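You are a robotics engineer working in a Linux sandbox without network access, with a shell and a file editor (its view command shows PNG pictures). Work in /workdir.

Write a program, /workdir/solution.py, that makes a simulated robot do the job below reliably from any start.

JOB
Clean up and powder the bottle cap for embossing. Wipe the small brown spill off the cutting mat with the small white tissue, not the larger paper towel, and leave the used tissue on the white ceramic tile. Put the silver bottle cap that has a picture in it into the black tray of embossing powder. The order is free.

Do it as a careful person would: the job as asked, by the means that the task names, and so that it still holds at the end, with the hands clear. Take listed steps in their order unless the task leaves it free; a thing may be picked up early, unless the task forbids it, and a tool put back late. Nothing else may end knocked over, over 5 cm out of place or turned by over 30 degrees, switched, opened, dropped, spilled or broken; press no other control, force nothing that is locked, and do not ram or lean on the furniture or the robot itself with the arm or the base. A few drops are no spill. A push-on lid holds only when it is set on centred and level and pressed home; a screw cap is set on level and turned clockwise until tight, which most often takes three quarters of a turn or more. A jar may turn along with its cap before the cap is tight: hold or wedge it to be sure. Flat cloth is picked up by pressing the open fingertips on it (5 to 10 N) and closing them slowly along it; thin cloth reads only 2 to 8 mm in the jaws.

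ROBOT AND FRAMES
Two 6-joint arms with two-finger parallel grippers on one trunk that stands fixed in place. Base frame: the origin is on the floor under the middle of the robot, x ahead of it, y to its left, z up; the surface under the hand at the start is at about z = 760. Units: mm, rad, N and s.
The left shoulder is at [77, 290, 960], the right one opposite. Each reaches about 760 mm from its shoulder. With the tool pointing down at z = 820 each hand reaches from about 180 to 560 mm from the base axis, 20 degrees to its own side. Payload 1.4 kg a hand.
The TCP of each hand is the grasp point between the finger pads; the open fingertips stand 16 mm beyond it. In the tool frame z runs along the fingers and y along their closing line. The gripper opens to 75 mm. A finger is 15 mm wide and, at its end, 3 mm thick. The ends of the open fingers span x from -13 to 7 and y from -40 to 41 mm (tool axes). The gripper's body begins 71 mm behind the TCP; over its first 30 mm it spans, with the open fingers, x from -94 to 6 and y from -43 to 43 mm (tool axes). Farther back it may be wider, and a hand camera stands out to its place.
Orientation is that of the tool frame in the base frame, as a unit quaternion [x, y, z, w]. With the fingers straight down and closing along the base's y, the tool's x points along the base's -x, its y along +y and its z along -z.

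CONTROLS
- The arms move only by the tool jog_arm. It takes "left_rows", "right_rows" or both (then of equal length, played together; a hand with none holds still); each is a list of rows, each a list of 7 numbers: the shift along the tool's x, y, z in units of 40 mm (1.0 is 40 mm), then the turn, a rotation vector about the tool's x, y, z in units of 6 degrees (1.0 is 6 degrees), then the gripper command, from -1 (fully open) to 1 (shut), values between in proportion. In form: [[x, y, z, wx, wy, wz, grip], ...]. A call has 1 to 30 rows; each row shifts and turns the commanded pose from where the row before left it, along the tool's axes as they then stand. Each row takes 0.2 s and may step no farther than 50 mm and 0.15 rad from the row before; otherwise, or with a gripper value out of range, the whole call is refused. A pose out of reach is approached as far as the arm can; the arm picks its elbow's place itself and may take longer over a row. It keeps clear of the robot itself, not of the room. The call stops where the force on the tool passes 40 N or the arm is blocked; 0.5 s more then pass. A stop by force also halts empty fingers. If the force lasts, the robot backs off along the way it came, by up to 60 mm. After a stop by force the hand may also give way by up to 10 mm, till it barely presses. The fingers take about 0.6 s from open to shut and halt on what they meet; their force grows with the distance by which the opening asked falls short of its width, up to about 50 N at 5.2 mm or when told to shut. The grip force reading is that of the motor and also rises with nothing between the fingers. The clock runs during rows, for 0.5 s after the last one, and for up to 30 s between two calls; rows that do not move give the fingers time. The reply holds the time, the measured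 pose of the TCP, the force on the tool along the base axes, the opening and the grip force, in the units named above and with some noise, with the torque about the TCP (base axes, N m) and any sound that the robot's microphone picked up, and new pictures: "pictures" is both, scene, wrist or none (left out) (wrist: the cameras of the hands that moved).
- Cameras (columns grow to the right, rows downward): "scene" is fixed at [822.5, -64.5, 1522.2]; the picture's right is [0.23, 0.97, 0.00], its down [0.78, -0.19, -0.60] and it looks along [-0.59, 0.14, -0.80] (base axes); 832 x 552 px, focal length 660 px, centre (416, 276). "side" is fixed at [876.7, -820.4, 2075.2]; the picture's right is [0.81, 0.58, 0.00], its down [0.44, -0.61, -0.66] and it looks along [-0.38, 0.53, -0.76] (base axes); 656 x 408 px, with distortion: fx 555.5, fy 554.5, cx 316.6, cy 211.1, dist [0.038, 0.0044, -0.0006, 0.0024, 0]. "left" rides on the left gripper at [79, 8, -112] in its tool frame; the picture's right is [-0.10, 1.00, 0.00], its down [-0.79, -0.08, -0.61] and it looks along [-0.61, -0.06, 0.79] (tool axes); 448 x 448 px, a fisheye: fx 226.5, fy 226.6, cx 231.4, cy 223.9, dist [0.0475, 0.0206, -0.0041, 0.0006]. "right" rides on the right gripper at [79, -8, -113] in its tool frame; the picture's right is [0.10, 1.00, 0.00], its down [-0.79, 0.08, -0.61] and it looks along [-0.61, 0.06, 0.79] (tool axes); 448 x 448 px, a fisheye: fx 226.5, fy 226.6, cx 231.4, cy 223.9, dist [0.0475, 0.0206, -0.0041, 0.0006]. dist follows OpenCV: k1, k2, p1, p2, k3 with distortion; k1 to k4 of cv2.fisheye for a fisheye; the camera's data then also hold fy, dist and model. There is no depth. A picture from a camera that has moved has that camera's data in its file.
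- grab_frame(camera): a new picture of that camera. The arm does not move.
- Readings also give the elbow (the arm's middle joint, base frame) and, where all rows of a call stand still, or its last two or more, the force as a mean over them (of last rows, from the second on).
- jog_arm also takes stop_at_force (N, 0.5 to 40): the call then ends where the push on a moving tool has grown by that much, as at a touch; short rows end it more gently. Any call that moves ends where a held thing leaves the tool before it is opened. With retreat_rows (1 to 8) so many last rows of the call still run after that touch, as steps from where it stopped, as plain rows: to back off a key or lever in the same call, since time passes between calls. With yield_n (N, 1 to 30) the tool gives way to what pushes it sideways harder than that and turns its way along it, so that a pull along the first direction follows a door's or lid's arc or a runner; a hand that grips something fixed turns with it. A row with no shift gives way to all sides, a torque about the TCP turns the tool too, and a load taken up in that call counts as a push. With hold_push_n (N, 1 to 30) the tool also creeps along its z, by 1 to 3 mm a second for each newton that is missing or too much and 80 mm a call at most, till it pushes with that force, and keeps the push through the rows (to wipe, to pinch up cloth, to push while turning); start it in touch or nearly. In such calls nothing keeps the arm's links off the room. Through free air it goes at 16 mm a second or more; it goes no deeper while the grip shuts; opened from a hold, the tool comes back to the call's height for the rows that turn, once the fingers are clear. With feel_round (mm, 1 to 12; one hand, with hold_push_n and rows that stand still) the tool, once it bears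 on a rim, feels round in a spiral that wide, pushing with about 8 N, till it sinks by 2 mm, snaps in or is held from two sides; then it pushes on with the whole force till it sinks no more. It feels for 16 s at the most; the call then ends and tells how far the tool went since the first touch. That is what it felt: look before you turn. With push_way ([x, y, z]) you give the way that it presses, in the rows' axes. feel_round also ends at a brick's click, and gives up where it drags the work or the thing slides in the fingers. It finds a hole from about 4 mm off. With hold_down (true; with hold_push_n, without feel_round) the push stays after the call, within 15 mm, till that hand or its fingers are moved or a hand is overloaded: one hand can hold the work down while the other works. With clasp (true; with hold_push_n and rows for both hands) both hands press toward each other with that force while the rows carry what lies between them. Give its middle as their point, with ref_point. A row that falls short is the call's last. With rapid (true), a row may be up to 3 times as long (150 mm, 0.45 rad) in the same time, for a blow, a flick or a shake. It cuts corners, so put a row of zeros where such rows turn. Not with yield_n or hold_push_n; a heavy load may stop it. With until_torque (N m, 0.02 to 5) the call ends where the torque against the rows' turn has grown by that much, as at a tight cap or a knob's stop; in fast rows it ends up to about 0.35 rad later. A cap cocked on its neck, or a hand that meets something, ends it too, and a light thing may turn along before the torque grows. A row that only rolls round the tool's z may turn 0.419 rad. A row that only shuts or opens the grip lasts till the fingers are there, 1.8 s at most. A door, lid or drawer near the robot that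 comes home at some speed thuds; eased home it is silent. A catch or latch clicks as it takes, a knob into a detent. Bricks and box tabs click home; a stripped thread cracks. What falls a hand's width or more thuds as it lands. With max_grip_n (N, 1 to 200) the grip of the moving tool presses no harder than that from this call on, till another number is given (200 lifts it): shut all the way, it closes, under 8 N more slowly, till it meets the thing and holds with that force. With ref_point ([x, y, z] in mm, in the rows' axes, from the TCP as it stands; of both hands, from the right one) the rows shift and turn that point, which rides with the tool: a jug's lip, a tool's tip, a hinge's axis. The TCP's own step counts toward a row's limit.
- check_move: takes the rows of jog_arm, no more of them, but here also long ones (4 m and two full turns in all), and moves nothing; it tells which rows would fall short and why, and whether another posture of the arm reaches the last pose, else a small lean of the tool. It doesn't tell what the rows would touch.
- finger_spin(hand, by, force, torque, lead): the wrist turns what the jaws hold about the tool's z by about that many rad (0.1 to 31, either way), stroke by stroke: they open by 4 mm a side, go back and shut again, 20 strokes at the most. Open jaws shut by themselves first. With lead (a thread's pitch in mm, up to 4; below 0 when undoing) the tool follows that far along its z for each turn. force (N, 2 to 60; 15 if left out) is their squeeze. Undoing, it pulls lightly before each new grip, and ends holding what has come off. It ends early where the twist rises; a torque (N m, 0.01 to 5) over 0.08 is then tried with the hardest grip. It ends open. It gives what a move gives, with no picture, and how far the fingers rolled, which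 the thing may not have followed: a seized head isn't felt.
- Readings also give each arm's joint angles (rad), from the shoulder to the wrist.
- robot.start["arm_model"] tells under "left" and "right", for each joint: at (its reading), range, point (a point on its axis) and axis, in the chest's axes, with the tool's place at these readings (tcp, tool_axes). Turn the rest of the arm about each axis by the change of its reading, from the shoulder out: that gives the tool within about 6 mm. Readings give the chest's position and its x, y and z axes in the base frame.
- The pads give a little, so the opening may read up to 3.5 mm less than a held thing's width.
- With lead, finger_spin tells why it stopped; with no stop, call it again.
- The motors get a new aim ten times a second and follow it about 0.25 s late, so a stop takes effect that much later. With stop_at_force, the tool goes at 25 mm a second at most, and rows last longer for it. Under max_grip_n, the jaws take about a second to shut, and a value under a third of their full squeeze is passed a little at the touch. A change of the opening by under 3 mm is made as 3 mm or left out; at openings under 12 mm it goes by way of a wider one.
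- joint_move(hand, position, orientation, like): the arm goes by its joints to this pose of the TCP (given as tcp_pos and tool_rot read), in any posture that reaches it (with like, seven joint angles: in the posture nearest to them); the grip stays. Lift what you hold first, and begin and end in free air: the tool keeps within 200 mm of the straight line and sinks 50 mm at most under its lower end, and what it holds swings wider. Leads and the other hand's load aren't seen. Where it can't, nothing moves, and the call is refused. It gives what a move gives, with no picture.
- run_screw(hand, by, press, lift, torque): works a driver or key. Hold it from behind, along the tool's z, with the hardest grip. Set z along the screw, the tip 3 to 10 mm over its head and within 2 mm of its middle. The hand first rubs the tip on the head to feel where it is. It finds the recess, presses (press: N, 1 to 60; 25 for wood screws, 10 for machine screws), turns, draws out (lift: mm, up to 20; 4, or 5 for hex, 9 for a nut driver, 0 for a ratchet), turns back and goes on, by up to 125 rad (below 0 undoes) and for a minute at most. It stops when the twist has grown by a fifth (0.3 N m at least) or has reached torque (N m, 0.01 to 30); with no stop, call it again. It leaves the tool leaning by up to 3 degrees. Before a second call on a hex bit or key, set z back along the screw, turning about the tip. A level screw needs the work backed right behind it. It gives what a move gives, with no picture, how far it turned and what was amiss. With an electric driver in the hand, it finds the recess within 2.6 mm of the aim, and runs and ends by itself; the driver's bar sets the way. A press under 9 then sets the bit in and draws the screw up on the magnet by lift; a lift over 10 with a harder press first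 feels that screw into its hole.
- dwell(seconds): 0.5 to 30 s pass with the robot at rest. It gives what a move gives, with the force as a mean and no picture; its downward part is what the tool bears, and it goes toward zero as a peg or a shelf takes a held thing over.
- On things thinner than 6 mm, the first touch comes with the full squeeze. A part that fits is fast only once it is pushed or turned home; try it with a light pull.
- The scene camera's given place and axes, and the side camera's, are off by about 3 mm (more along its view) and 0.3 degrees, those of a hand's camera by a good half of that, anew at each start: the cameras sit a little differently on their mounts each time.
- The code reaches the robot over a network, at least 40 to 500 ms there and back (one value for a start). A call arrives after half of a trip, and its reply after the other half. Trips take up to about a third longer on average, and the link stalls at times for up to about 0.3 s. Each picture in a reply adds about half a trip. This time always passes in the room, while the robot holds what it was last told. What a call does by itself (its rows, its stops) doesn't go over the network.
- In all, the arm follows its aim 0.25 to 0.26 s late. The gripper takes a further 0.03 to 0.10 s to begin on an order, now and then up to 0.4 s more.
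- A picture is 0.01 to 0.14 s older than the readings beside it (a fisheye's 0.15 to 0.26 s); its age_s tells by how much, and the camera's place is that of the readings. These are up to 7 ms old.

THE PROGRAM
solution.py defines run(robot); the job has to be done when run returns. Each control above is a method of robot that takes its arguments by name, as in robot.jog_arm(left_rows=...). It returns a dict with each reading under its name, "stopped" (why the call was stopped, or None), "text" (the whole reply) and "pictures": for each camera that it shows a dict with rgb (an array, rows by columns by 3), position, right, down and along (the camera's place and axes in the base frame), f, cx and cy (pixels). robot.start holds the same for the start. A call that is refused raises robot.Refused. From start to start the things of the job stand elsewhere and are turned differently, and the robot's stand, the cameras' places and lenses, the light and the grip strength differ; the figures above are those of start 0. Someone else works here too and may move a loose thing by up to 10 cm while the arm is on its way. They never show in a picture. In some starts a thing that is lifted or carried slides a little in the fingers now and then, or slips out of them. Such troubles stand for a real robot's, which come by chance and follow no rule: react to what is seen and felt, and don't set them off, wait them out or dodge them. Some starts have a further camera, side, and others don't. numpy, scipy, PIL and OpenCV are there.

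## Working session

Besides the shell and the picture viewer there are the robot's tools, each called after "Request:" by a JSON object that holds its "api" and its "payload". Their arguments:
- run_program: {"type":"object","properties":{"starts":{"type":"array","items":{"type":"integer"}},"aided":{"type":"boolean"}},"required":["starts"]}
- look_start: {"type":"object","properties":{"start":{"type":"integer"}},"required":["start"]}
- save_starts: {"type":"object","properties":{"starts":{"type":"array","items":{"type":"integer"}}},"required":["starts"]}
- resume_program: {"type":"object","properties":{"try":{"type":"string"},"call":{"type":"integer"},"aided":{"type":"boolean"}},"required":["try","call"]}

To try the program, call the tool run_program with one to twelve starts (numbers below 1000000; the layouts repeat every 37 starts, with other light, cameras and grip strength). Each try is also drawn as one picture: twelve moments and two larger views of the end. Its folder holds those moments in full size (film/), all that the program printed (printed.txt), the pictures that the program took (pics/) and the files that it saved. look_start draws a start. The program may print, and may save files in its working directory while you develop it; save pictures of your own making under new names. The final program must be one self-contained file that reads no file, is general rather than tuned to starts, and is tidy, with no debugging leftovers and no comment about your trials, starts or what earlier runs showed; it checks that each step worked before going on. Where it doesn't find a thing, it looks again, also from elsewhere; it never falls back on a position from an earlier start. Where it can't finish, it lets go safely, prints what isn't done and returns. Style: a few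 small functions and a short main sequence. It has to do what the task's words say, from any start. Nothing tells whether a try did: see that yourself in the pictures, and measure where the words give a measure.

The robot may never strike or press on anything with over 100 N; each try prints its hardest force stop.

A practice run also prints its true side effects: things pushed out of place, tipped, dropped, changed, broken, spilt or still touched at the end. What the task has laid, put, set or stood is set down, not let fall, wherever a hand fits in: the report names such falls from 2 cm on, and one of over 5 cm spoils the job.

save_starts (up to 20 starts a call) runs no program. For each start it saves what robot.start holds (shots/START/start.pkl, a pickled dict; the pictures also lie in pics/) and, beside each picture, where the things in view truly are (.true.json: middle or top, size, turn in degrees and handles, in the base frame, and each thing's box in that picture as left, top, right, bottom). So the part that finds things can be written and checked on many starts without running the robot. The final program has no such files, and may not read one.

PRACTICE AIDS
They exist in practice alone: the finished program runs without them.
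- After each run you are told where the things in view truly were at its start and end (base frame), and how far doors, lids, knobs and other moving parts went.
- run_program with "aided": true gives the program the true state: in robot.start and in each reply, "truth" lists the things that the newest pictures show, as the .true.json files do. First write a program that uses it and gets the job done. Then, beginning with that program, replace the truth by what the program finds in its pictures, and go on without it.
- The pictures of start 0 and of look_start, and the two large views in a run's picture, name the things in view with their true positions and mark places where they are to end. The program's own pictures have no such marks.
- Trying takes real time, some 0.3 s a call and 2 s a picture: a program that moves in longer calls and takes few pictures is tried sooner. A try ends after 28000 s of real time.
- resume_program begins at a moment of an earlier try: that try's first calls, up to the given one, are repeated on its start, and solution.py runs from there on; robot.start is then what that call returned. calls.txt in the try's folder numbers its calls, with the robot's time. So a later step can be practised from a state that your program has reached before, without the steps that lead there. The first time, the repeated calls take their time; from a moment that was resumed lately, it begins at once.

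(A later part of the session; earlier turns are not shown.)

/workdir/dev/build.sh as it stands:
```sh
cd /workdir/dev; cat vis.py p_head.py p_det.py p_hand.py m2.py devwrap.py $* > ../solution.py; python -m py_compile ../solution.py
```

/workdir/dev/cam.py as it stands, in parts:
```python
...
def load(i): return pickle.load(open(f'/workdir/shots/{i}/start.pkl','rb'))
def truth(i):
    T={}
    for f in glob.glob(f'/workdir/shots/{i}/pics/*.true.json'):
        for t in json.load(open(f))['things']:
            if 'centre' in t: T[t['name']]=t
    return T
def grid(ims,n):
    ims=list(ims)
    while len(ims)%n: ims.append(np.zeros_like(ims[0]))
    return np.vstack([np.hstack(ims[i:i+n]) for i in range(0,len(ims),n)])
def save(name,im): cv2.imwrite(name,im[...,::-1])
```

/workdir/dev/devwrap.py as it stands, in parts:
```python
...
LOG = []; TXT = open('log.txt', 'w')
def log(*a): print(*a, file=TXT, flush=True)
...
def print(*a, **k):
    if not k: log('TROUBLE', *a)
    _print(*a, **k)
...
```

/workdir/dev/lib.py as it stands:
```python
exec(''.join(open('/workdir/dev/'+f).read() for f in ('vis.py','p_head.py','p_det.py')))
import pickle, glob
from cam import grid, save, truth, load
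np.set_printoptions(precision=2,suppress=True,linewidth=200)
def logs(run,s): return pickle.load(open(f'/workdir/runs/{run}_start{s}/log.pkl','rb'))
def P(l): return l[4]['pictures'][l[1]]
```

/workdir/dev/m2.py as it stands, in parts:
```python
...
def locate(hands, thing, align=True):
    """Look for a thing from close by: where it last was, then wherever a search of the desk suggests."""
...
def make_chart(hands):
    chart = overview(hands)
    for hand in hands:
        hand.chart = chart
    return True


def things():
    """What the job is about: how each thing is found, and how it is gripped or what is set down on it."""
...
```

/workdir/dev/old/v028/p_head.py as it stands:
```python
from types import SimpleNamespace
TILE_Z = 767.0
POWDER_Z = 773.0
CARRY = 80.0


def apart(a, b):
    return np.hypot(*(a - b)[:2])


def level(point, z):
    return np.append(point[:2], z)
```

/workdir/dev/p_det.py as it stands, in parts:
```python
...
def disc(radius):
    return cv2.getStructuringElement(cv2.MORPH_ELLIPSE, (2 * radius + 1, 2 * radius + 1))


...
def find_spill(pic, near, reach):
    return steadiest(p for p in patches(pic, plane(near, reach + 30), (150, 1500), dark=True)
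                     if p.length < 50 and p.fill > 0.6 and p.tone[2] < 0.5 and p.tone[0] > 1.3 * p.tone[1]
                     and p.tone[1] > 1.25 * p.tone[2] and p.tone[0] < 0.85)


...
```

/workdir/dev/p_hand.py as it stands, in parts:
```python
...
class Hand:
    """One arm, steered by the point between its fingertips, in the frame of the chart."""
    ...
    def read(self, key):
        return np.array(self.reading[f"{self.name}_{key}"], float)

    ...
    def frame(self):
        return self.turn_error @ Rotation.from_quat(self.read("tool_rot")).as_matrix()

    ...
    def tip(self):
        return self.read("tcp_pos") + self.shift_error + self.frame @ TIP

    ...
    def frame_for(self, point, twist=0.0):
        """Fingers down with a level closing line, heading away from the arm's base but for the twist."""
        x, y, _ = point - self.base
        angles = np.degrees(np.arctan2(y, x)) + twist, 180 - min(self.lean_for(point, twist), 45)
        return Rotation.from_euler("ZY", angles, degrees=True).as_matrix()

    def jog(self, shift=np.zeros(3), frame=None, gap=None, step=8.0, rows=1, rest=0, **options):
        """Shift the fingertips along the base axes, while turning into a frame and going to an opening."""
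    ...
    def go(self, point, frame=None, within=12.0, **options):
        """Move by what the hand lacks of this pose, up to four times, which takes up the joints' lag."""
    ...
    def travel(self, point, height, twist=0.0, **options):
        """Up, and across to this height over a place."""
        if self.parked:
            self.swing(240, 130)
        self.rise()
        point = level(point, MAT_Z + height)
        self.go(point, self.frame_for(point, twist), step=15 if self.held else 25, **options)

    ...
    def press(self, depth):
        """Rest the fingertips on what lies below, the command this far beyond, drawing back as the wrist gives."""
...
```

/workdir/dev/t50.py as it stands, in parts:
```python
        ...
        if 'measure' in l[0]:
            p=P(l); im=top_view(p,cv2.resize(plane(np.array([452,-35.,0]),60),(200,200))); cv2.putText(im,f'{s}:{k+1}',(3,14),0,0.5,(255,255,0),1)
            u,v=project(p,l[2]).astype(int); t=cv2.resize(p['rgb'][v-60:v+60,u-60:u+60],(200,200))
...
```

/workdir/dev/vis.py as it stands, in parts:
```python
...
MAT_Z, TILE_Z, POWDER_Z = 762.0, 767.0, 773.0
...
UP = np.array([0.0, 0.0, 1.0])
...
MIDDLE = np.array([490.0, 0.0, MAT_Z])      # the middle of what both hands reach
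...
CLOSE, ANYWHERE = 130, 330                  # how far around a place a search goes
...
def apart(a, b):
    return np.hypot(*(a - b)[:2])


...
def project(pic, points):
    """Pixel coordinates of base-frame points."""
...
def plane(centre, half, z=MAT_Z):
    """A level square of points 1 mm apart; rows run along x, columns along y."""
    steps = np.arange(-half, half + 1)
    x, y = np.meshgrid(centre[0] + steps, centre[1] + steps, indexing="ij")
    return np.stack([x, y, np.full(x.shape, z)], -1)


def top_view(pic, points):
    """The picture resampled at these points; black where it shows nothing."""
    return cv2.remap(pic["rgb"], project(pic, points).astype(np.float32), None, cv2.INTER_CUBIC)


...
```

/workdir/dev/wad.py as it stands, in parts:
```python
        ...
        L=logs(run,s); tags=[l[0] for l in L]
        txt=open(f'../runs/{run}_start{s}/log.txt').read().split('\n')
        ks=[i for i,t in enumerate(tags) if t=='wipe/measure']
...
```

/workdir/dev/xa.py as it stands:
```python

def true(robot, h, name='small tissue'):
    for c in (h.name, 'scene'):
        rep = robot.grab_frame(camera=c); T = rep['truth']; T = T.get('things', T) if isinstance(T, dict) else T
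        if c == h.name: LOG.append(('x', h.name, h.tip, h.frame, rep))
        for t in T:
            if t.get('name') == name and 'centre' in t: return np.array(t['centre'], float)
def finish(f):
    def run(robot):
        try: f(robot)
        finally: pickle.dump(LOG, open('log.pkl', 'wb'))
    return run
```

```bash
cd /workdir/dev; cat > xb.py <<'E'
def volume(p, c):
    pts = plane(c, 70); v = cv2.GaussianBlur(top_view(p, pts).astype(np.float32), (0, 0), 0.8)
    lv = np.log(v + 1); b = lv[..., 0] - lv[..., 2]
    ok = (pts[..., 0] > c[0] - 30) & (pts[..., 0] < c[0] + 45) & (v.min(-1) > 0); b -= np.median(b[ok])
    m = cv2.morphologyEx(((b > 0.13) & ok & (lv[..., 0] < np.median(lv[ok][:, 0]) + 0.1)).astype(np.uint8), cv2.MORPH_OPEN, disc(1)) > 0
    h = np.interp(b, [0, .3, .48, .7, 1.4], [0, .45, 1, 1.47, 3.5]) * m
    return int(m.sum()), int(h.sum()), (np.tensordot(h, pts, 2) + c) / (h.sum() + 1)
class Lab:
    def __init__(s, robot, run=None, start=None, k=-1):
        s.robot = robot; s.hands = [Hand(robot, n) for n in ('left', 'right')]; s.hand = h = s.hands[1]
        s.spill, s.tissue, s.tile, s.cap, s.tray = things()
        if run:
            L = pickle.load(open(f'/workdir/runs/{run}_start{start}/log.pkl', 'rb')); h.chart = s.hands[0].chart = P0(L[0]); s.hands[0].parked = True
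            if 'right_tcp_pos' not in robot.start: h.reading = robot.dwell(seconds=0.5)
            h.gap = 1.0; h.look(); h.held = s.tissue
            s.spill.at = find_spill(h.chart, MIDDLE, ANYWHERE).at
        else:
            make_chart(s.hands); locate(s.hands, s.spill)
        s.c = s.at = s.spill.at; s.frame = h.frame_for(s.c); s.side = s.frame[:, 1]; s.out = np.cross(s.side, UP)
    def look(s, tag=''):
        h = s.hand; h.travel(s.c + 30 * s.out, 85); a, v, s.at = volume(h.look(), s.c)
        log('RES', tag, f'#{len(LOG)} A{a} V{v}', (s.at - s.c)[:2].round().astype(int)); return s.at
    def dab(s, p, z=3, t=5, frame=None):
        h = s.hand; frame = s.frame if frame is None else frame
        h.go(p + 35 * UP, frame, 5); h.go(p + (z + 10) * UP, frame, 3); h.go(p + z * UP, frame, 3)
        if t: s.robot.dwell(seconds=t)
        h.jog(30 * UP, step=15)
def P0(l): return l[4]['pictures'][l[1]]
E
cat > x14.py <<'E'
@finish
def run(robot):
    b = Lab(robot, '046', START); b.look('start')
    for name, d in (('-s', -b.side), ('+s', b.side), ('+o', b.out), ('-o', -b.out)):
        for r in (RADII):
            b.dab(b.at + r * d, 3, 6); b.look(f'{name}{r}')
    b.dab(b.at, 3, 20); b.look('mid')
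E
sed 's/START/3/; s/RADII/(20,)/' x14.py > x14b.py; sh build.sh xa.py xb.py x14b.py; tail -2 ../runs/046_start3/calls.txt | cut -c1-100;  tail -2 ../runs/046_start2/calls.txt | cut -c1-100
```

```text
93 200.0 s jog_arm
94 200.2 s grab_frame
193 388.9 s jog_arm
194 389.4 s grab_frame
```

Request:
{"api": "resume_program", "payload": {"try": "046_start3", "call": 93}}

```text
start 3: the program ran to its end; ended at 322 s after 60 calls; force stops 0; side effects: wipe is still touched; picture: runs/047_start3/film.png
truly, at the start (base frame, mm): small tissue middle [565.0, -39.0, 763.0], its own corners [[529.0, -29.0, 762.0], [546.0, -71.0, 762.0], [601.0, -49.0, 762.0], [585.0, -7.0, 762.0]], 100% lying open; ceramic tile top [300.0, -100.0, 767.0], turned -93.0 degrees; picture bottle cap middle [569.0, 52.0, 764.0], turned 103.0 degrees; powder tray middle [494.0, 290.0, 783.0], turned 6.0 degrees; ceramic tile middle [300.0, -100.0, 763.0], turned -90.0 degrees; circle punch middle [583.0, -193.0, 787.0], turned 78.0 degrees; punch lever middle [588.0, -222.0, 797.0], turned to -0.0 degrees (shut 0.0, open 14.0); teaspoon middle [502.0, 470.0, 768.0], turned 0.0 degrees
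truly, at the end (base frame, mm): small tissue middle [482.0, 2.0, 849.0], its own corners [[468.0, 6.0, 844.0], [475.0, -10.0, 845.0], [498.0, 8.0, 844.0], [492.0, 20.0, 844.0]], 30% lying open; ceramic tile top [300.0, -100.0, 767.0], turned -93.0 degrees; picture bottle cap middle [569.0, 52.0, 764.0], turned 103.0 degrees; powder tray middle [494.0, 290.0, 783.0], turned 6.0 degrees; ink pad lid middle [662.0, 2.0, 775.0], turned 59.0 degrees; embossing ink pad middle [662.0, 2.0, 768.0], turned 59.0 degrees; circle punch middle [583.0, -193.0, 787.0], turned 78.0 degrees; ceramic tile middle [300.0, -100.0, 763.0], turned -90.0 degrees; cutting mat middle [701.0, 0.0, 761.0], turned -90.0 degrees; punch lever middle [588.0, -222.0, 797.0], turned to -0.0 degrees (shut 0.0, open 14.0); lighter safety switch middle [728.0, -73.0, 772.0], slid to 0.0 (shut 0.0, open 5.0); blank bottle cap middle [637.0, -222.0, 776.0], turned -90.0 degrees; utility lighter middle [802.0, -78.0, 772.0], turned -90.0 degrees; paper towel middle [779.0, -30.0, 762.0], its own corners [[796.0, 50.0, 762.0], [704.0, -64.0, 762.0], [762.0, -110.0, 762.0], [853.0, 4.0, 762.0]], 100% lying open; wooden block middle [670.0, -236.0, 768.0], turned -12.0 degrees; lighter trigger middle [773.0, -84.0, 773.0], slid to -0.0 (shut 0.0, open 8.0)
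truly, parts that move: punch lever turns from 0 (shut) to 14 (open) degrees: -0 at the start, -0 to -0 on the way, -0 at the end; tweezers leaf turns from 0 (shut) to 5 (open) degrees: -0 at the start, -0 to -0 on the way, -0 at the end; heat tool switch slides from 0 (shut) to 12 (open) mm: 0 at the start, 0 to 0 on the way, 0 at the end; lighter safety switch slides from 0 (shut) to 5 (open) mm: 0 at the start, 0 to 0 on the way, 0 at the end; lighter trigger slides from 0 (shut) to 8 (open) mm: -0 at the start, -0 to -0 on the way, -0 at the end
```

```bash
cd /workdir/dev; cat > sp.py <<'E'
from lib import *
import sys,os
ims=[]
for a in sys.argv[1:]:
    run,s=a.split(':'); L=logs(run,s)
    print(a,'|'.join(l[4:].strip() for l in open(f'../runs/{run}_start{s}/log.txt') if l.startswith(('RES','TROUB'))))
    c=np.array(truth(int(s)%37)['small tissue']['centre'],float)+[-113,20,0]; c[2]=762
    for k,l in enumerate(L):
        if l[0].endswith(('look','measure')):
            p=P(l); im=top_view(p,cv2.resize(plane(c,55),(130,130))); cv2.putText(im,f'{s}:{k+1}',(3,12),0,0.4,(255,255,0),1)
            u,v=project(p,l[2]).astype(int); t=cv2.resize(p['rgb'][v-55:v+35,u-45:u+45],(130,130))
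            ims.append(np.vstack([im,t]))
save('h.png',grid(ims,min(10,len(ims))))
E
python sp.py 047:3
```

```text
047:3 start #2 A261 V160 [6 6]|-s20 #3 A372 V188 [  6 -10]|+s20 #4 A351 V181 [ 5 -8]|+o20 #5 A323 V152 [  6 -14]|-o20 #6 A335 V149 [  5 -14]|mid #7 A321 V163 [  7 -15]
```

View /workdir/dev/h.png

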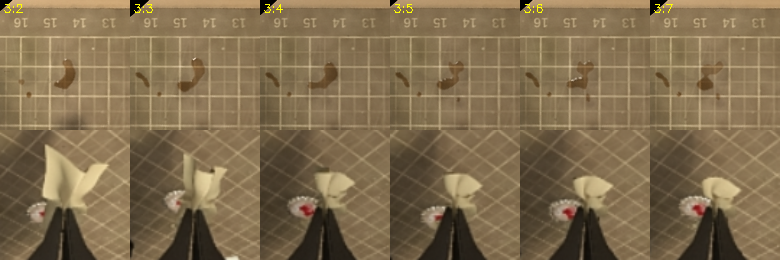

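```bash
cd /workdir/dev; awk '$2>85 && $2<95' ../runs/046_start2/calls.txt | cut -c1-40 | tr '\n' '|'; cat > x14b.py <<'E'
@finish
def run(robot):
    b = Lab(robot, '046', 2); b.look('start'); Y = np.array([0, 1., 0])
    b.dab(b.c - 45 * Y, 3, 5); b.look('-45')
    b.dab(b.c - 35 * Y, 3, 5); b.look('-35')
    b.dab(b.c, 3, 30); b.look('mid')
    b.dab(b.at, 3, 20); b.look('mid')
E
sh build.sh xa.py xb.py x14b.py; grep -n "measure" ../runs/046_start3/log.txt | cut -c1-50 | sed -n '5,12p'
```

```text
35 86.6 s jog_arm|36 88.9 s jog_arm|37 89.3 s grab_frame|38 92.3 s jog_arm|39 93.5 s jog_arm|40 94.8 s jog_arm|22:#5  r measure             look at [484.5  -7.1 
32:    r measure/travel      t=60 at [483.3  -9.2 
33:    r measure/travel      t=61 at [482.8  -9.9 
34:#6  r measure             look at [482.4  -9.3 
60:    r measure/travel      t=114 at [483.6  -6.8
61:#13 r measure             look at [483.7  -7.8 
71:    r measure/travel      t=133 at [484.   -6.5
72:    r measure/travel      t=134 at [482.3  -7.7
```

Request:
{"api": "resume_program", "payload": {"try": "046_start2", "call": 36}}

```text
start 2: the program ran to its end; ended at 227 s after 50 calls; force stops 0; side effects: wipe is still touched; picture: runs/048_start2/film.png
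truly, at the start (base frame, mm): small tissue middle [565.0, -39.0, 763.0], its own corners [[529.0, -29.0, 762.0], [546.0, -71.0, 762.0], [601.0, -49.0, 762.0], [585.0, -7.0, 762.0]], 100% lying open; ceramic tile top [300.0, -100.0, 767.0], turned -93.0 degrees; picture bottle cap middle [526.0, 105.0, 764.0], turned -98.0 degrees; powder tray middle [482.0, 269.0, 783.0], turned -158.0 degrees; ceramic tile middle [300.0, -100.0, 763.0], turned -90.0 degrees; circle punch middle [583.0, -193.0, 787.0], turned 78.0 degrees; punch lever middle [588.0, -222.0, 797.0], turned to -0.0 degrees (shut 0.0, open 14.0); teaspoon middle [502.0, 470.0, 768.0], turned 0.0 degrees
truly, at the end (base frame, mm): small tissue middle [477.0, 3.0, 848.0], its own corners [[450.0, 3.0, 843.0], [460.0, -20.0, 838.0], [501.0, 11.0, 839.0], [492.0, 25.0, 842.0]], 42% lying open; ceramic tile top [300.0, -100.0, 767.0], turned -93.0 degrees; picture bottle cap middle [526.0, 105.0, 764.0], turned -98.0 degrees; powder tray middle [482.0, 269.0, 783.0], turned -158.0 degrees; ink pad lid middle [662.0, 2.0, 775.0], turned 59.0 degrees; embossing ink pad middle [662.0, 2.0, 768.0], turned 59.0 degrees; ceramic tile middle [300.0, -100.0, 763.0], turned -90.0 degrees; circle punch middle [583.0, -193.0, 787.0], turned 78.0 degrees; cutting mat middle [701.0, 0.0, 761.0], turned -90.0 degrees; punch lever middle [588.0, -222.0, 797.0], turned to -0.0 degrees (shut 0.0, open 14.0); lighter safety switch middle [728.0, -73.0, 772.0], slid to 0.0 (shut 0.0, open 5.0); blank bottle cap middle [637.0, -222.0, 776.0], turned -90.0 degrees; utility lighter middle [802.0, -78.0, 772.0], turned -90.0 degrees; wooden block middle [670.0, -236.0, 768.0], turned -12.0 degrees; paper towel middle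 [779.0, -30.0, 762.0], its own corners [[796.0, 50.0, 762.0], [704.0, -64.0, 762.0], [762.0, -110.0, 762.0], [853.0, 4.0, 762.0]], 100% lying open; lighter trigger middle [773.0, -84.0, 773.0], slid to -0.0 (shut 0.0, open 8.0)
truly, parts that move: punch lever turns from 0 (shut) to 14 (open) degrees: -0 at the start, -0 to -0 on the way, -0 at the end; tweezers leaf turns from 0 (shut) to 5 (open) degrees: -0 at the start, -0 to -0 on the way, -0 at the end; heat tool switch slides from 0 (shut) to 12 (open) mm: 0 at the start, 0 to 0 on the way, 0 at the end; lighter safety switch slides from 0 (shut) to 5 (open) mm: 0 at the start, 0 to 0 on the way, 0 at the end; lighter trigger slides from 0 (shut) to 8 (open) mm: -0 at the start, -0 to -0 on the way, -0 at the end
```

```bash
cd /workdir/dev; python sp.py 048:2
```

```text
048:2 start #2 A666 V1690 [0 0]|-45 #3 A763 V1491 [ 0 -1]|-35 #4 A603 V867 [-1  1]|mid #5 A554 V343 [-1  3]|mid #6 A483 V288 [-1  4]
```

View /workdir/dev/h.png

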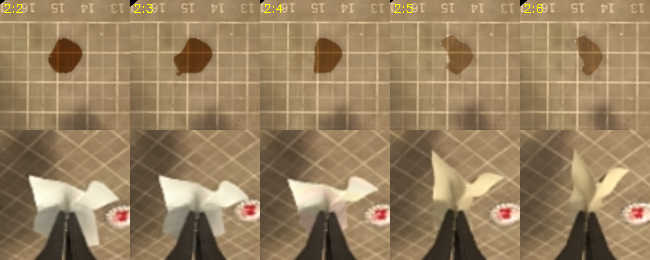

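```bash
cd /workdir/dev; cat > vol.py <<'E'
from lib import *
src=open('xb.py').read(); exec(src[:src.index('class Lab')])
import sys,re
for pat in sys.argv[1:]:
  for d in sorted(glob.glob(f'../runs/{pat}_start*')):
    run,s=d[8:].split('_start')
    try: L=logs(run,s)
    except Exception: continue
    c=np.array(truth(int(s)%37)['small tissue']['centre'],float)+[-113,20,0]; c[2]=762
    row=[]
    for k,l in enumerate(L):
        if l[0].endswith(('measure','check','look')) or (run=='007' and k+1 in(9,12,15,18)):
            try: row.append('%d/%d'%volume(P(l),c)[:2])
            except Exception as e: pass
    print(run,s,*row[-8:])
E
python vol.py 007 008 009 010 011 012 013 014 026 028 045 046
```

```text
007 18 477/285 642/334 633/345 648/335
007 2 623/346 674/290 717/310 762/317
007 3 523/264 650/284 614/282 652/290
007 35 607/326 622/333 685/354 683/353
008 18 719/734 415/258
008 2
008 3 639/595 556/246 799/291
008 35 766/439 532/183
009 18 473/254 611/284 750/332 666/308 774/319 816/321
009 2 475/245 603/277
009 3 473/430 572/295 558/289
009 35 376/227 453/257 642/350 668/300
010 18 642/1392 639/1372
010 2 668/1527 670/1477
010 3 526/328 538/310
010 35 0/0
011 18 588/301 683/344
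011 2 587/235
011 3 536/342 529/347 516/336 568/324
011 35 528/271 443/265
012 2 675/334 601/275
012 3 656/989
013 3 664/1668 557/252 619/275
014 2 538/325
014 3 494/340 439/345
026 1 678/1807 686/329
026 10 671/1599 527/330
026 11 655/1663 773/341
026 12 672/1701 684/328
026 13 664/1658 414/236
026 16 671/1598 676/314
026 17 669/1622 412/327
026 4 665/1601 705/335
026 6 662/1718 349/190
026 7 666/1739 599/373
026 8 678/1696 592/327
026 9 662/1602 643/296
028 15 656/1682 786/359
028 20 657/1569 300/190
028 21 673/1721 707/322
028 22 659/1593 494/245
028 23 672/1696 497/250
028 24 668/1758 755/337
028 26 673/1761 476/282
028 27 665/1593 534/246
028 29 659/1769 500/304
028 31 675/1786 516/368
028 32 666/1722 430/262
028 33 683/1730 828/310
045 17 660/1572 700/354
045 2 673/1725 610/339
045 21 674/1714 792/339
045 29 663/1783 427/213
045 34 664/1735 699/293
045 36 652/1439 838/323
045 40 665/1753 582/370
045 51 668/1707 530/272
046 2 768/968 696/628 611/499 397/299 481/344 529/358 518/333 535/330
046 3 655/1744 654/1725 654/1750 653/1783 818/935 611/546 245/155
```

```bash
cd /workdir/dev; cat >> xb.py <<'E'
def hop(b, p, z=3, t=3, up=16):
    h = b.hand
    if h.tip[2] < MAT_Z + 12: h.jog(up * UP + (p + z * UP - h.tip) * [0, 0, 1], step=12); h.go(p + (z + up) * UP, b.frame, 8, step=20)
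    else: h.go(p + 30 * UP, b.frame, 5); h.go(p + (z + 10) * UP, b.frame, 3)
    h.go(p + z * UP, b.frame, 4)
    if t: b.robot.dwell(seconds=t)
    log('RES hop t=%.0f' % h.reading['time'], (h.tip - b.c).round().astype(int))
E
cat > x14b.py <<'E'
@finish
def run(robot):
    b = Lab(robot, '046', 2)
    hop(b, b.c - 24 * b.side, 3, 4); hop(b, b.c + 22 * b.side, 3, 3); b.hand.jog(30 * UP, step=15); b.look('wings')
    hop(b, b.at, 3, 8); b.hand.jog(30 * UP, step=15); b.look('mid')
    hop(b, b.at - 18 * b.out, 3, 8); b.hand.jog(30 * UP, step=15); b.look('front')
E
sh build.sh xa.py xb.py x14b.py
```

```text
(no output)
```

Request:
{"api": "resume_program", "payload": {"try": "046_start2", "call": 36}}

```text
start 2: the program ran to its end; ended at 175 s after 41 calls; force stops 0; side effects: wipe is still touched; picture: runs/049_start2/film.png
truly, at the start (base frame, mm): small tissue middle [565.0, -39.0, 763.0], its own corners [[529.0, -29.0, 762.0], [546.0, -71.0, 762.0], [601.0, -49.0, 762.0], [585.0, -7.0, 762.0]], 100% lying open; ceramic tile top [300.0, -100.0, 767.0], turned -93.0 degrees; picture bottle cap middle [526.0, 105.0, 764.0], turned -98.0 degrees; powder tray middle [482.0, 269.0, 783.0], turned -158.0 degrees; ceramic tile middle [300.0, -100.0, 763.0], turned -90.0 degrees; circle punch middle [583.0, -193.0, 787.0], turned 78.0 degrees; punch lever middle [588.0, -222.0, 797.0], turned to -0.0 degrees (shut 0.0, open 14.0); teaspoon middle [502.0, 470.0, 768.0], turned 0.0 degrees
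truly, at the end (base frame, mm): small tissue middle [479.0, -1.0, 849.0], its own corners [[463.0, 2.0, 846.0], [466.0, -19.0, 842.0], [506.0, -1.0, 845.0], [498.0, 8.0, 842.0]], 35% lying open; ceramic tile top [300.0, -100.0, 767.0], turned -93.0 degrees; picture bottle cap middle [526.0, 105.0, 764.0], turned -98.0 degrees; powder tray middle [482.0, 269.0, 783.0], turned -158.0 degrees; ink pad lid middle [662.0, 2.0, 775.0], turned 59.0 degrees; embossing ink pad middle [662.0, 2.0, 768.0], turned 59.0 degrees; ceramic tile middle [300.0, -100.0, 763.0], turned -90.0 degrees; circle punch middle [583.0, -193.0, 787.0], turned 78.0 degrees; cutting mat middle [701.0, 0.0, 761.0], turned -90.0 degrees; punch lever middle [588.0, -222.0, 797.0], turned to -0.0 degrees (shut 0.0, open 14.0); lighter safety switch middle [728.0, -73.0, 772.0], slid to 0.0 (shut 0.0, open 5.0); blank bottle cap middle [637.0, -222.0, 776.0], turned -90.0 degrees; utility lighter middle [802.0, -78.0, 772.0], turned -90.0 degrees; wooden block middle [670.0, -236.0, 768.0], turned -12.0 degrees; paper towel middle [779.0, -30.0, 762.0], its own corners [[796.0, 50.0, 762.0], [704.0, -64.0, 762.0], [762.0, -110.0, 762.0], [853.0, 4.0, 762.0]], 100% lying open; lighter trigger middle [773.0, -84.0, 773.0], slid to -0.0 (shut 0.0, open 8.0)
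truly, parts that move: punch lever turns from 0 (shut) to 14 (open) degrees: -0 at the start, -0 to -0 on the way, -0 at the end; lighter safety switch slides from 0 (shut) to 5 (open) mm: 0 at the start, 0 to 0 on the way, 0 at the end; lighter trigger slides from 0 (shut) to 8 (open) mm: -0 at the start, -0 to -0 on the way, -0 at the end
```

```bash
cd /workdir/dev; python sp.py 049:2
```

```text
049:2 hop t=102 [ 15 -19   3]|hop t=113 [-13  17   6]|wings #2 A532 V292 [  1 -14]|hop t=134 [  2 -14   5]|mid #3 A420 V197 [-3 -9]|hop t=158 [-18 -20   3]|front #4 A378 V172 [  0 -10]
```

View /workdir/dev/h.png

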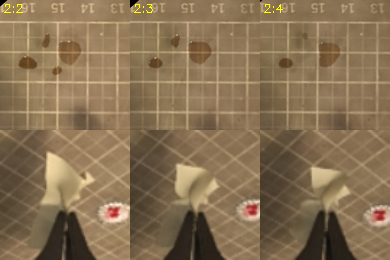

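```bash
cd /workdir/dev; cat > t52.py <<'E'
from lib import *
ims=[];t=[]
for run,s,k in (('049',2,2),('049',2,3),('049',2,4),('048',2,6),('046',2,24)):
    l=logs(run,s)[k-1]; p=P(l); c=np.array([452,-30,762.])
    ims.append(top_view(p,cv2.resize(plane(c,45),(270,270))))
    u,v=project(p,l[2]).astype(int); t.append(cv2.resize(p['rgb'][v-55:v+45,u-50:u+50],(270,270),interpolation=cv2.INTER_CUBIC))
save('h.png',np.clip(np.vstack([np.hstack(ims),np.hstack(t)])*1.15,0,255).astype(np.uint8))
E
python t52.py
```

```text
(no output)
```

View /workdir/dev/h.png

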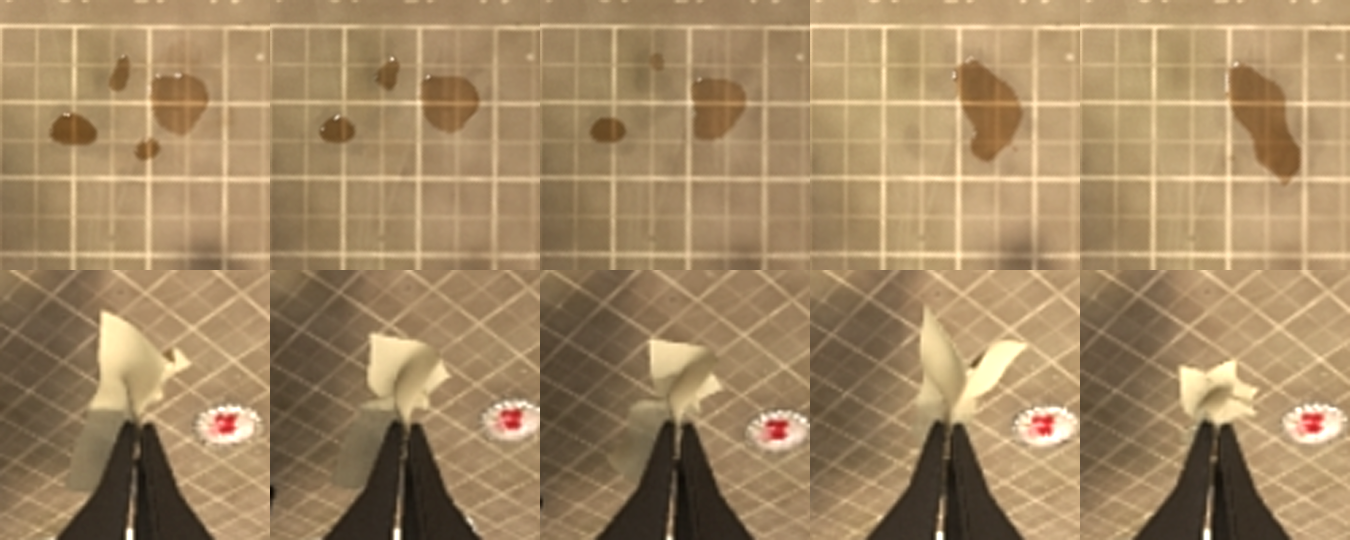

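```bash
cd /workdir/dev; python - <<'E'
s=open('xb.py').read()
s=s.replace("    return int(m.sum()), int(h.sum()), (np.tensordot(h, pts, 2) + c) / (h.sum() + 1)","    g = cv2.GaussianBlur(h, (0, 0), 7)\n    return int(m.sum()), int(h.sum()), pts[np.unravel_index(g.argmax(), g.shape)]")
open('xb.py','w').write(s)
E
cat > x14b.py <<'E'
@finish
def run(robot):
    b = Lab(robot, '046', 2); b.look('start'); F = b.frame
    def rolled(a): return Rotation.from_rotvec(np.radians(a) * b.out).as_matrix() @ F
    for name, d, a in (('+s', 20 * b.side, 0), ('+o', 18 * b.out, 0), ('+s+o', 18 * b.side - 10 * b.out, 0), ('-s', -14 * b.side, 0), ('roll', 0 * UP, 35), ('roll-', 0 * UP, -35), ('mid', 0 * UP, 0)):
        b.frame = rolled(a); hop(b, b.at + d, 2, 8); b.hand.jog(30 * UP, step=15); b.look(name)
    b.frame = F
    hop(b, b.at, 3, 0); b.hand.press(12); robot.dwell(seconds=8); b.hand.jog(40 * UP, step=15); b.look('press')
    for _ in range(4): robot.dwell(seconds=30)
    b.look('wait'); hop(b, b.at, 2, 8); b.hand.jog(30 * UP, step=15); b.look('mid')
E
sh build.sh xa.py xb.py x14b.py; tail -1 ../runs/049_start2/calls.txt
```

```text
77 174.3 s grab_frame
```

Request:
{"api": "resume_program", "payload": {"try": "049_start2", "call": 76}}

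```text
start 2: the program ran to its end; ended at 530 s after 110 calls; force stops 0; side effects: wipe is still touched; picture: runs/050_start2/film.png
truly, at the start (base frame, mm): small tissue middle [565.0, -39.0, 763.0], its own corners [[529.0, -29.0, 762.0], [546.0, -71.0, 762.0], [601.0, -49.0, 762.0], [585.0, -7.0, 762.0]], 100% lying open; ceramic tile top [300.0, -100.0, 767.0], turned -93.0 degrees; picture bottle cap middle [526.0, 105.0, 764.0], turned -98.0 degrees; powder tray middle [482.0, 269.0, 783.0], turned -158.0 degrees; ceramic tile middle [300.0, -100.0, 763.0], turned -90.0 degrees; circle punch middle [583.0, -193.0, 787.0], turned 78.0 degrees; punch lever middle [588.0, -222.0, 797.0], turned to -0.0 degrees (shut 0.0, open 14.0); teaspoon middle [502.0, 470.0, 768.0], turned 0.0 degrees
truly, at the end (base frame, mm): small tissue middle [478.0, 5.0, 850.0], its own corners [[474.0, 5.0, 848.0], [476.0, -4.0, 847.0], [489.0, 14.0, 845.0], [486.0, 17.0, 846.0]], 20% lying open; ceramic tile top [300.0, -100.0, 767.0], turned -93.0 degrees; picture bottle cap middle [526.0, 105.0, 764.0], turned -98.0 degrees; powder tray middle [482.0, 269.0, 783.0], turned -158.0 degrees; ink pad lid middle [662.0, 2.0, 775.0], turned 59.0 degrees; embossing ink pad middle [662.0, 2.0, 768.0], turned 59.0 degrees; ceramic tile middle [300.0, -100.0, 763.0], turned -90.0 degrees; circle punch middle [583.0, -193.0, 787.0], turned 78.0 degrees; cutting mat middle [701.0, 0.0, 761.0], turned -90.0 degrees; punch lever middle [588.0, -222.0, 797.0], turned to -0.0 degrees (shut 0.0, open 14.0); lighter safety switch middle [728.0, -73.0, 772.0], slid to 0.0 (shut 0.0, open 5.0); blank bottle cap middle [637.0, -222.0, 776.0], turned -90.0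 degrees; utility lighter middle [802.0, -78.0, 772.0], turned -90.0 degrees; wooden block middle [670.0, -236.0, 768.0], turned -12.0 degrees; paper towel middle [779.0, -30.0, 762.0], its own corners [[796.0, 50.0, 762.0], [704.0, -64.0, 762.0], [762.0, -110.0, 762.0], [853.0, 4.0, 762.0]], 100% lying open; lighter trigger middle [773.0, -84.0, 773.0], slid to -0.0 (shut 0.0, open 8.0)
truly, parts that move: punch lever turns from 0 (shut) to 14 (open) degrees: -0 at the start, -0 to -0 on the way, -0 at the end; lighter safety switch slides from 0 (shut) to 5 (open) mm: 0 at the start, 0 to 0 on the way, 0 at the end; lighter trigger slides from 0 (shut) to 8 (open) mm: -0 at the start, -0 to -0 on the way, -0 at the end
```

```bash
cd /workdir/dev; sed -i "s/if l.startswith(('RES','TROUB'))/if l.startswith(('RES','TROUB')) and ' hop ' not in l/" sp.py; python sp.py 050:2
```

```text
050:2 start #2 A382 V174 [-2  3]|+s #3 A449 V215 [-4  7]|+o #4 A498 V251 [0 7]|+s+o #5 A513 V245 [-4  8]|-s #6 A561 V268 [-4  3]|roll #7 A614 V262 [-3  8]|roll- #8 A595 V263 [-2  6]|mid #9 A614 V271 [-2  5]|press #10 A669 V304 [0 7]|wait #11 A676 V297 [0 7]|mid #12 A675 V293 [-3  5]
```

View /workdir/dev/h.png

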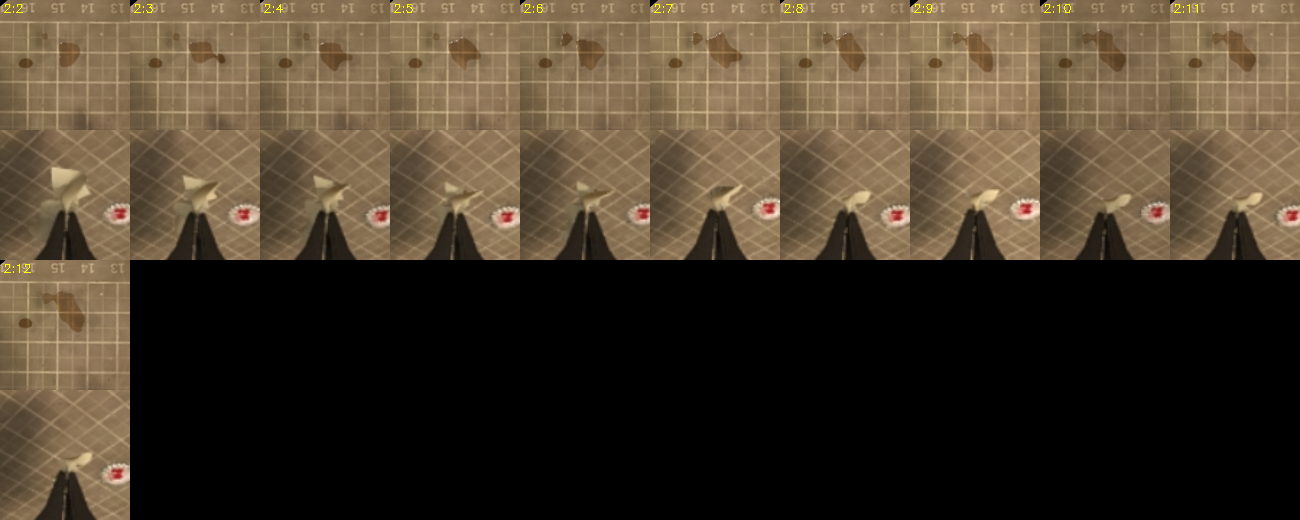

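```bash
cd /workdir/dev; cat > t53.py <<'E'
from lib import *
def bmap(run,s,k):
    c=np.array(truth(int(s)%37)['small tissue']['centre'],float)+[-113,20,0]; c[2]=762
    L=logs(run,s); p=P(L[k-1])
    pts = plane(c, 70); v = cv2.GaussianBlur(top_view(p, pts).astype(np.float32), (0, 0), 0.6)
    lv = np.log(v + 1); b = lv[..., 0] - lv[..., 2]
    ok = (pts[..., 0] > c[0] - 30) & (pts[..., 0] < c[0] + 45) & (v.min(-1) > 0); b -= np.median(b[ok])
    m = cv2.morphologyEx(((b > 0.13) & ok & (lv[..., 0] < np.median(lv[ok][:, 0]) + 0.1)).astype(np.uint8), cv2.MORPH_OPEN, disc(1))
    n,lab=cv2.connectedComponents(m); out=[]
    for i in range(1,n):
        q=(lab==i); top=np.percentile(b[q],75); q&=b>0.5*top
        if q.sum()>12: out.append((int(q.sum()),round(float(top),2)))
    return sorted(out)[::-1]
if __name__=='__main__':
  for run,s,ks in (('046',2,(11,17,18,19,20,21,22,23,24)),('048',2,(3,4,5,6)),('049',2,(2,3,4)),('050',2,range(3,13)),('046',3,(13,14,15,16)),('047',3,range(3,8)),('009',18,(8,10,12,14,16,18))):
    print(run,s,' '.join(f'{k}:'+'+'.join('%dx%.2f'%o for o in bmap(run,s,k)) for k in ks))
E
python t53.py
```

```text
046 2 11:548x1.36 17:677x0.73 18:611x0.53 19:552x0.49 20:310x0.49+34x0.42 21:437x0.47 22:477x0.46 23:481x0.42 24:498x0.41
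048 2 3:635x1.08 4:522x0.83 5:504x0.42 6:449x0.39
049 2 2:280x0.31+108x0.60+47x0.38+38x0.42 3:270x0.31+64x0.47+48x0.39 4:275x0.30+69x0.48+16x0.21
050 2 3:322x0.32+68x0.48+27x0.21 4:376x0.35+68x0.48+24x0.23 5:397x0.33+69x0.48+24x0.21 6:395x0.33+67x0.50+64x0.36 7:467x0.28+69x0.47+55x0.33 8:454x0.31+67x0.48+57x0.29 9:460x0.31+67x0.48+59x0.25 10:571x0.31+67x0.49 11:574x0.30+69x0.47 12:578x0.30+68x0.49
046 3 13:529x1.53 14:489x0.70+205x0.70 15:464x0.58+68x0.34+14x0.40 16:184x0.46
047 3 3:235x0.34+48x0.41+24x0.43 4:220x0.38+49x0.44+23x0.46 5:206x0.33+50x0.42+23x0.46 6:214x0.32+49x0.41+25x0.45 7:116x0.43+49x0.42+25x0.46
009 18 8:430x0.37 10:569x0.34 12:691x0.34 14:627x0.34 16:732x0.31 18:784x0.30
```

```bash
cd /workdir/dev; cat > t54.py <<'E'
from lib import *
ims=[]
for run,s,k in (('046',2,18),('046',2,20),('046',2,24),('049',2,2),('049',2,3),('049',2,4),('050',2,12),('046',3,15),('046',3,16),('047',3,7)):
    l=logs(run,s)[k-1]; p=P(l); c=np.array([452,-25,762.])
    v=top_view(p,cv2.resize(plane(c,40),(240,240))).astype(np.float32); lv=np.log(cv2.GaussianBlur(v,(0,0),2)+1); b=lv[...,0]-lv[...,2]; b-=np.median(b)
    ims.append(cv2.applyColorMap(np.clip((b+0.05)/0.6*255,0,255).astype(np.uint8),cv2.COLORMAP_TURBO)[...,::-1].copy())
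    cv2.putText(ims[-1],f'{run} {s}:{k}',(3,14),0,0.5,(255,255,255),1)
save('h.png',grid(ims,5))
E
python t54.py
```

```text
(no output)
```

View /workdir/dev/h.png

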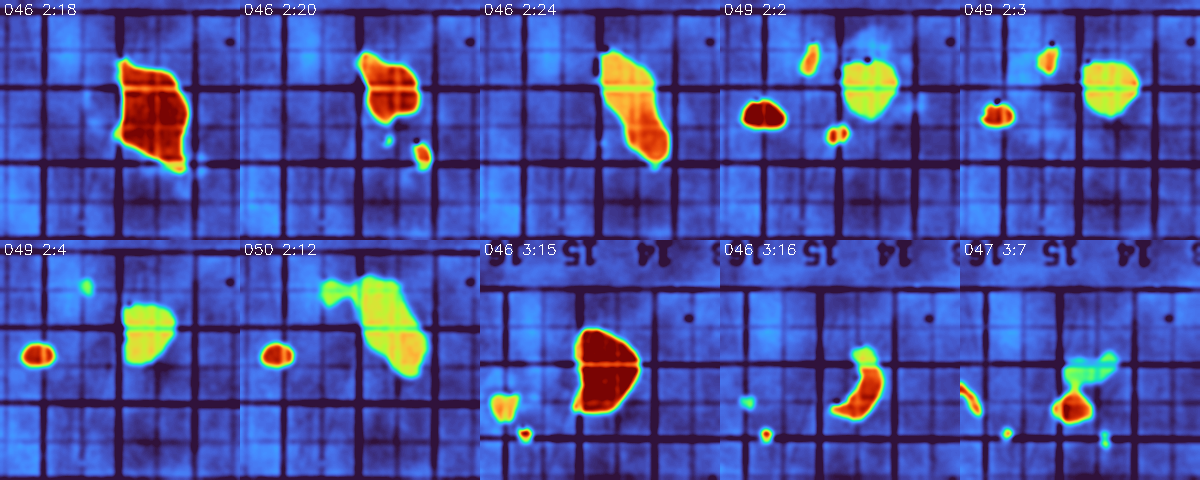

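```bash
cd /workdir/dev; grep -A3 "V == 'R'" e9.py | cut -c1-260; cat >> xb.py <<'E'
def sweep(b, p, q, z, speed, press=0):
    h = b.hand
    h.go(p + 30 * UP, b.frame, 5); h.go(p + (z + 10) * UP, b.frame, 3); h.go(p + z * UP, b.frame, 2.5)
    if press: h.press(press)
    n = int(np.ceil(apart(p, q) / (speed * 0.2) / 14)); t0 = h.reading['time']
    for i in range(1, n + 1):
        d = p + (q - p) * i / n + z * UP - h.tip
        if press: d[2] = 0
        h.jog(d, b.frame, rows=12)
    log('RES sweep %.0fs' % (h.reading['time'] - t0), (h.tip - b.c).round().astype(int))
    h.jog(30 * UP, step=15)
E
cat > x14b.py <<'E'
@finish
def run(robot):
    b = Lab(robot, '046', 2)
    sweep(b, b.c - 42 * b.out, b.c + 48 * b.out, 3, 6); b.look('radial')
    for _ in range(1): robot.dwell(seconds=30)
    b.look('wait')
E
sh build.sh xa.py xb.py x14b.py
```

```text
    if V == 'R':
        h.move(h.aim + 55 * Y, step=1.5); h.look(); check('drag slow')
    if V == 'S':
        check('slow lift', step=0.25)
```

Request:
{"api": "resume_program", "payload": {"try": "046_start2", "call": 36}}

```text
start 2: the program ran to its end; ended at 161 s after 19 calls; force stops 0; side effects: wipe is still touched; picture: runs/051_start2/film.png
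truly, at the start (base frame, mm): small tissue middle [565.0, -39.0, 763.0], its own corners [[529.0, -29.0, 762.0], [546.0, -71.0, 762.0], [601.0, -49.0, 762.0], [585.0, -7.0, 762.0]], 100% lying open; ceramic tile top [300.0, -100.0, 767.0], turned -93.0 degrees; picture bottle cap middle [526.0, 105.0, 764.0], turned -98.0 degrees; powder tray middle [482.0, 269.0, 783.0], turned -158.0 degrees; ceramic tile middle [300.0, -100.0, 763.0], turned -90.0 degrees; circle punch middle [583.0, -193.0, 787.0], turned 78.0 degrees; punch lever middle [588.0, -222.0, 797.0], turned to -0.0 degrees (shut 0.0, open 14.0); teaspoon middle [502.0, 470.0, 768.0], turned 0.0 degrees
truly, at the end (base frame, mm): small tissue middle [473.0, 0.0, 849.0], its own corners [[447.0, -2.0, 847.0], [455.0, -23.0, 844.0], [495.0, 1.0, 839.0], [473.0, 21.0, 844.0]], 46% lying open; ceramic tile top [300.0, -100.0, 767.0], turned -93.0 degrees; picture bottle cap middle [526.0, 105.0, 764.0], turned -98.0 degrees; powder tray middle [482.0, 269.0, 783.0], turned -158.0 degrees; ink pad lid middle [662.0, 2.0, 775.0], turned 59.0 degrees; embossing ink pad middle [662.0, 2.0, 768.0], turned 59.0 degrees; ceramic tile middle [300.0, -100.0, 763.0], turned -90.0 degrees; circle punch middle [583.0, -193.0, 787.0], turned 78.0 degrees; cutting mat middle [701.0, 0.0, 761.0], turned -90.0 degrees; punch lever middle [588.0, -222.0, 797.0], turned to -0.0 degrees (shut 0.0, open 14.0); lighter safety switch middle [728.0, -73.0, 772.0], slid to 0.0 (shut 0.0, open 5.0); blank bottle cap middle [637.0, -222.0, 776.0], turned -90.0 degrees; utility lighter middle [802.0, -78.0, 772.0], turned -90.0 degrees; wooden block middle [670.0, -236.0, 768.0], turned -12.0 degrees; paper towel middle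 [779.0, -30.0, 762.0], its own corners [[796.0, 50.0, 762.0], [704.0, -64.0, 762.0], [762.0, -110.0, 762.0], [853.0, 4.0, 762.0]], 100% lying open; lighter trigger middle [773.0, -84.0, 773.0], slid to -0.0 (shut 0.0, open 8.0)
truly, parts that move: punch lever turns from 0 (shut) to 14 (open) degrees: -0 at the start, -0 to -0 on the way, -0 at the end; lighter safety switch slides from 0 (shut) to 5 (open) mm: 0 at the start, 0 to 0 on the way, 0 at the end; lighter trigger slides from 0 (shut) to 8 (open) mm: -0 at the start, -0 to -0 on the way, -0 at the end
```

```bash
cd /workdir/dev; sed -i 's/(130,130)/(Z,Z)/g; s/^ims=\[\]/ims=[]; Z=int(os.environ.get("Z",180))/; s/plane(c,55)/plane(c,65)/' sp.py; python sp.py 051:2; grep sweep ../runs/051_start2/log.txt | cut -c25-90
```

```text
051:2 sweep 20s [39 29  2]|radial #2 A805 V294 [25 16]|wait #3 A841 V317 [26 17]
  t=97 at [410.3 -43.9 792. ] [35.9 19.7 -0.4] off [-0.6 -0.2  0. 
  t=98 at [413.5 -40.2 785.9] [36.4 21.5  0.1] off [ 2.7  3.4 10.9
  t=100 at [409.6 -43.4 776.2] [36.1 19.9  0.1] off [-1.3  0.2  1.
  t=101 at [412.7 -42.1 766.9] [36.  20.1  0.2] off [1.8 1.6 1.9] 
  t=102 at [410.7 -42.7 765. ] [36.1 19.9 -0.1] off [-0.2  1.   0.
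  t=106 at [421.2 -36.7 763.2] [36.1 19.9 -0. ] off - F [-4.9 -3. 
  t=109 at [434.9 -25.9 766. ] [36.2 19.9 -0.1] off - F [-3.6 -2.8
  t=112 at [448.4 -16.8 764.8] [36.2 20.1  0. ] off - F [-5.1 -2.5
  t=116 at [459.9  -7.8 764.8] [36.2 20.1  0. ] off - F [-4.4 -3. 
  t=119 at [470.7  -0.7 765.1] [36.1 19.9 -0. ] off - F [-4.6 -3.3
  t=122 at [483.6  10.  764.4] [36.2 19.9 -0.1] off - F [-6.6 -5.5

  t=124 at [480.5   7.  778.7] [36.1 18.1  0.1] off - F [ 0.   0. 
```

View /workdir/dev/h.png

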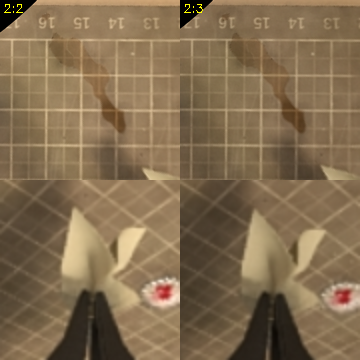

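```bash
cd /workdir/dev; cat > x14b.py <<'E'
@finish
def run(robot):
    b = Lab(robot, '046', 2)
    for z, t, d in ((9, 25, 0), (9, 15, 0), (8, 15, 10), (8, 15, -10), (7, 15, 0), (6, 15, 0), (5, 15, 0)):
        p = b.at + d * b.side; h = b.hand
        h.go(p + 30 * UP, b.frame, 5); h.go(p + (z + 8) * UP, b.frame, 3); h.go(p + z * UP, b.frame, 2, step=3); robot.dwell(seconds=t); zz = h.tip[2] - 762
        h.jog(30 * UP, step=5); b.look('z%.1f' % zz)
E
sh build.sh xa.py xb.py x14b.py
```

```text
(no output)
```

Request:
{"api": "resume_program", "payload": {"try": "046_start2", "call": 36}}

```text
start 2: the program ran to its end; ended at 344 s after 93 calls; force stops 0; side effects: wipe is still touched; picture: runs/052_start2/film.png
truly, at the start (base frame, mm): small tissue middle [565.0, -39.0, 763.0], its own corners [[529.0, -29.0, 762.0], [546.0, -71.0, 762.0], [601.0, -49.0, 762.0], [585.0, -7.0, 762.0]], 100% lying open; ceramic tile top [300.0, -100.0, 767.0], turned -93.0 degrees; picture bottle cap middle [526.0, 105.0, 764.0], turned -98.0 degrees; powder tray middle [482.0, 269.0, 783.0], turned -158.0 degrees; ceramic tile middle [300.0, -100.0, 763.0], turned -90.0 degrees; circle punch middle [583.0, -193.0, 787.0], turned 78.0 degrees; punch lever middle [588.0, -222.0, 797.0], turned to -0.0 degrees (shut 0.0, open 14.0); teaspoon middle [502.0, 470.0, 768.0], turned 0.0 degrees
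truly, at the end (base frame, mm): small tissue middle [482.0, 2.0, 851.0], its own corners [[467.0, 2.0, 845.0], [478.0, -10.0, 846.0], [500.0, 6.0, 843.0], [496.0, 21.0, 845.0]], 28% lying open; ceramic tile top [300.0, -100.0, 767.0], turned -93.0 degrees; picture bottle cap middle [526.0, 105.0, 764.0], turned -98.0 degrees; powder tray middle [482.0, 269.0, 783.0], turned -158.0 degrees; ink pad lid middle [662.0, 2.0, 775.0], turned 59.0 degrees; embossing ink pad middle [662.0, 2.0, 768.0], turned 59.0 degrees; ceramic tile middle [300.0, -100.0, 763.0], turned -90.0 degrees; circle punch middle [583.0, -193.0, 787.0], turned 78.0 degrees; cutting mat middle [701.0, 0.0, 761.0], turned -90.0 degrees; punch lever middle [588.0, -222.0, 797.0], turned to -0.0 degrees (shut 0.0, open 14.0); lighter safety switch middle [728.0, -73.0, 772.0], slid to 0.0 (shut 0.0, open 5.0); blank bottle cap middle [637.0, -222.0, 776.0], turned -90.0 degrees; utility lighter middle [802.0, -78.0, 772.0], turned -90.0 degrees; wooden block middle [670.0, -236.0, 768.0], turned -12.0 degrees; paper towel middle [779.0, -30.0, 762.0], its own corners [[796.0, 50.0, 762.0], [704.0, -64.0, 762.0], [762.0, -110.0, 762.0], [853.0, 4.0, 762.0]], 100% lying open; lighter trigger middle [773.0, -84.0, 773.0], slid to -0.0 (shut 0.0, open 8.0)
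truly, parts that move: punch lever turns from 0 (shut) to 14 (open) degrees: -0 at the start, -0 to -0 on the way, -0 at the end; lighter safety switch slides from 0 (shut) to 5 (open) mm: 0 at the start, 0 to 0 on the way, 0 at the end; lighter trigger slides from 0 (shut) to 8 (open) mm: -0 at the start, -0 to -0 on the way, -0 at the end
```

```bash
cd /workdir/dev; Z=150 python sp.py 052:2
```

```text
052:2 z9.8 #2 A1092 V1546 [5 7]|z8.2 #3 A733 V605 [6 6]|z8.1 #4 A535 V365 [7 6]|z6.2 #5 A577 V277 [8 5]|z7.5 #6 A522 V331 [13  9]|z3.8 #7 A577 V334 [16 10]|z4.6 #8 A578 V346 [19 11]
```

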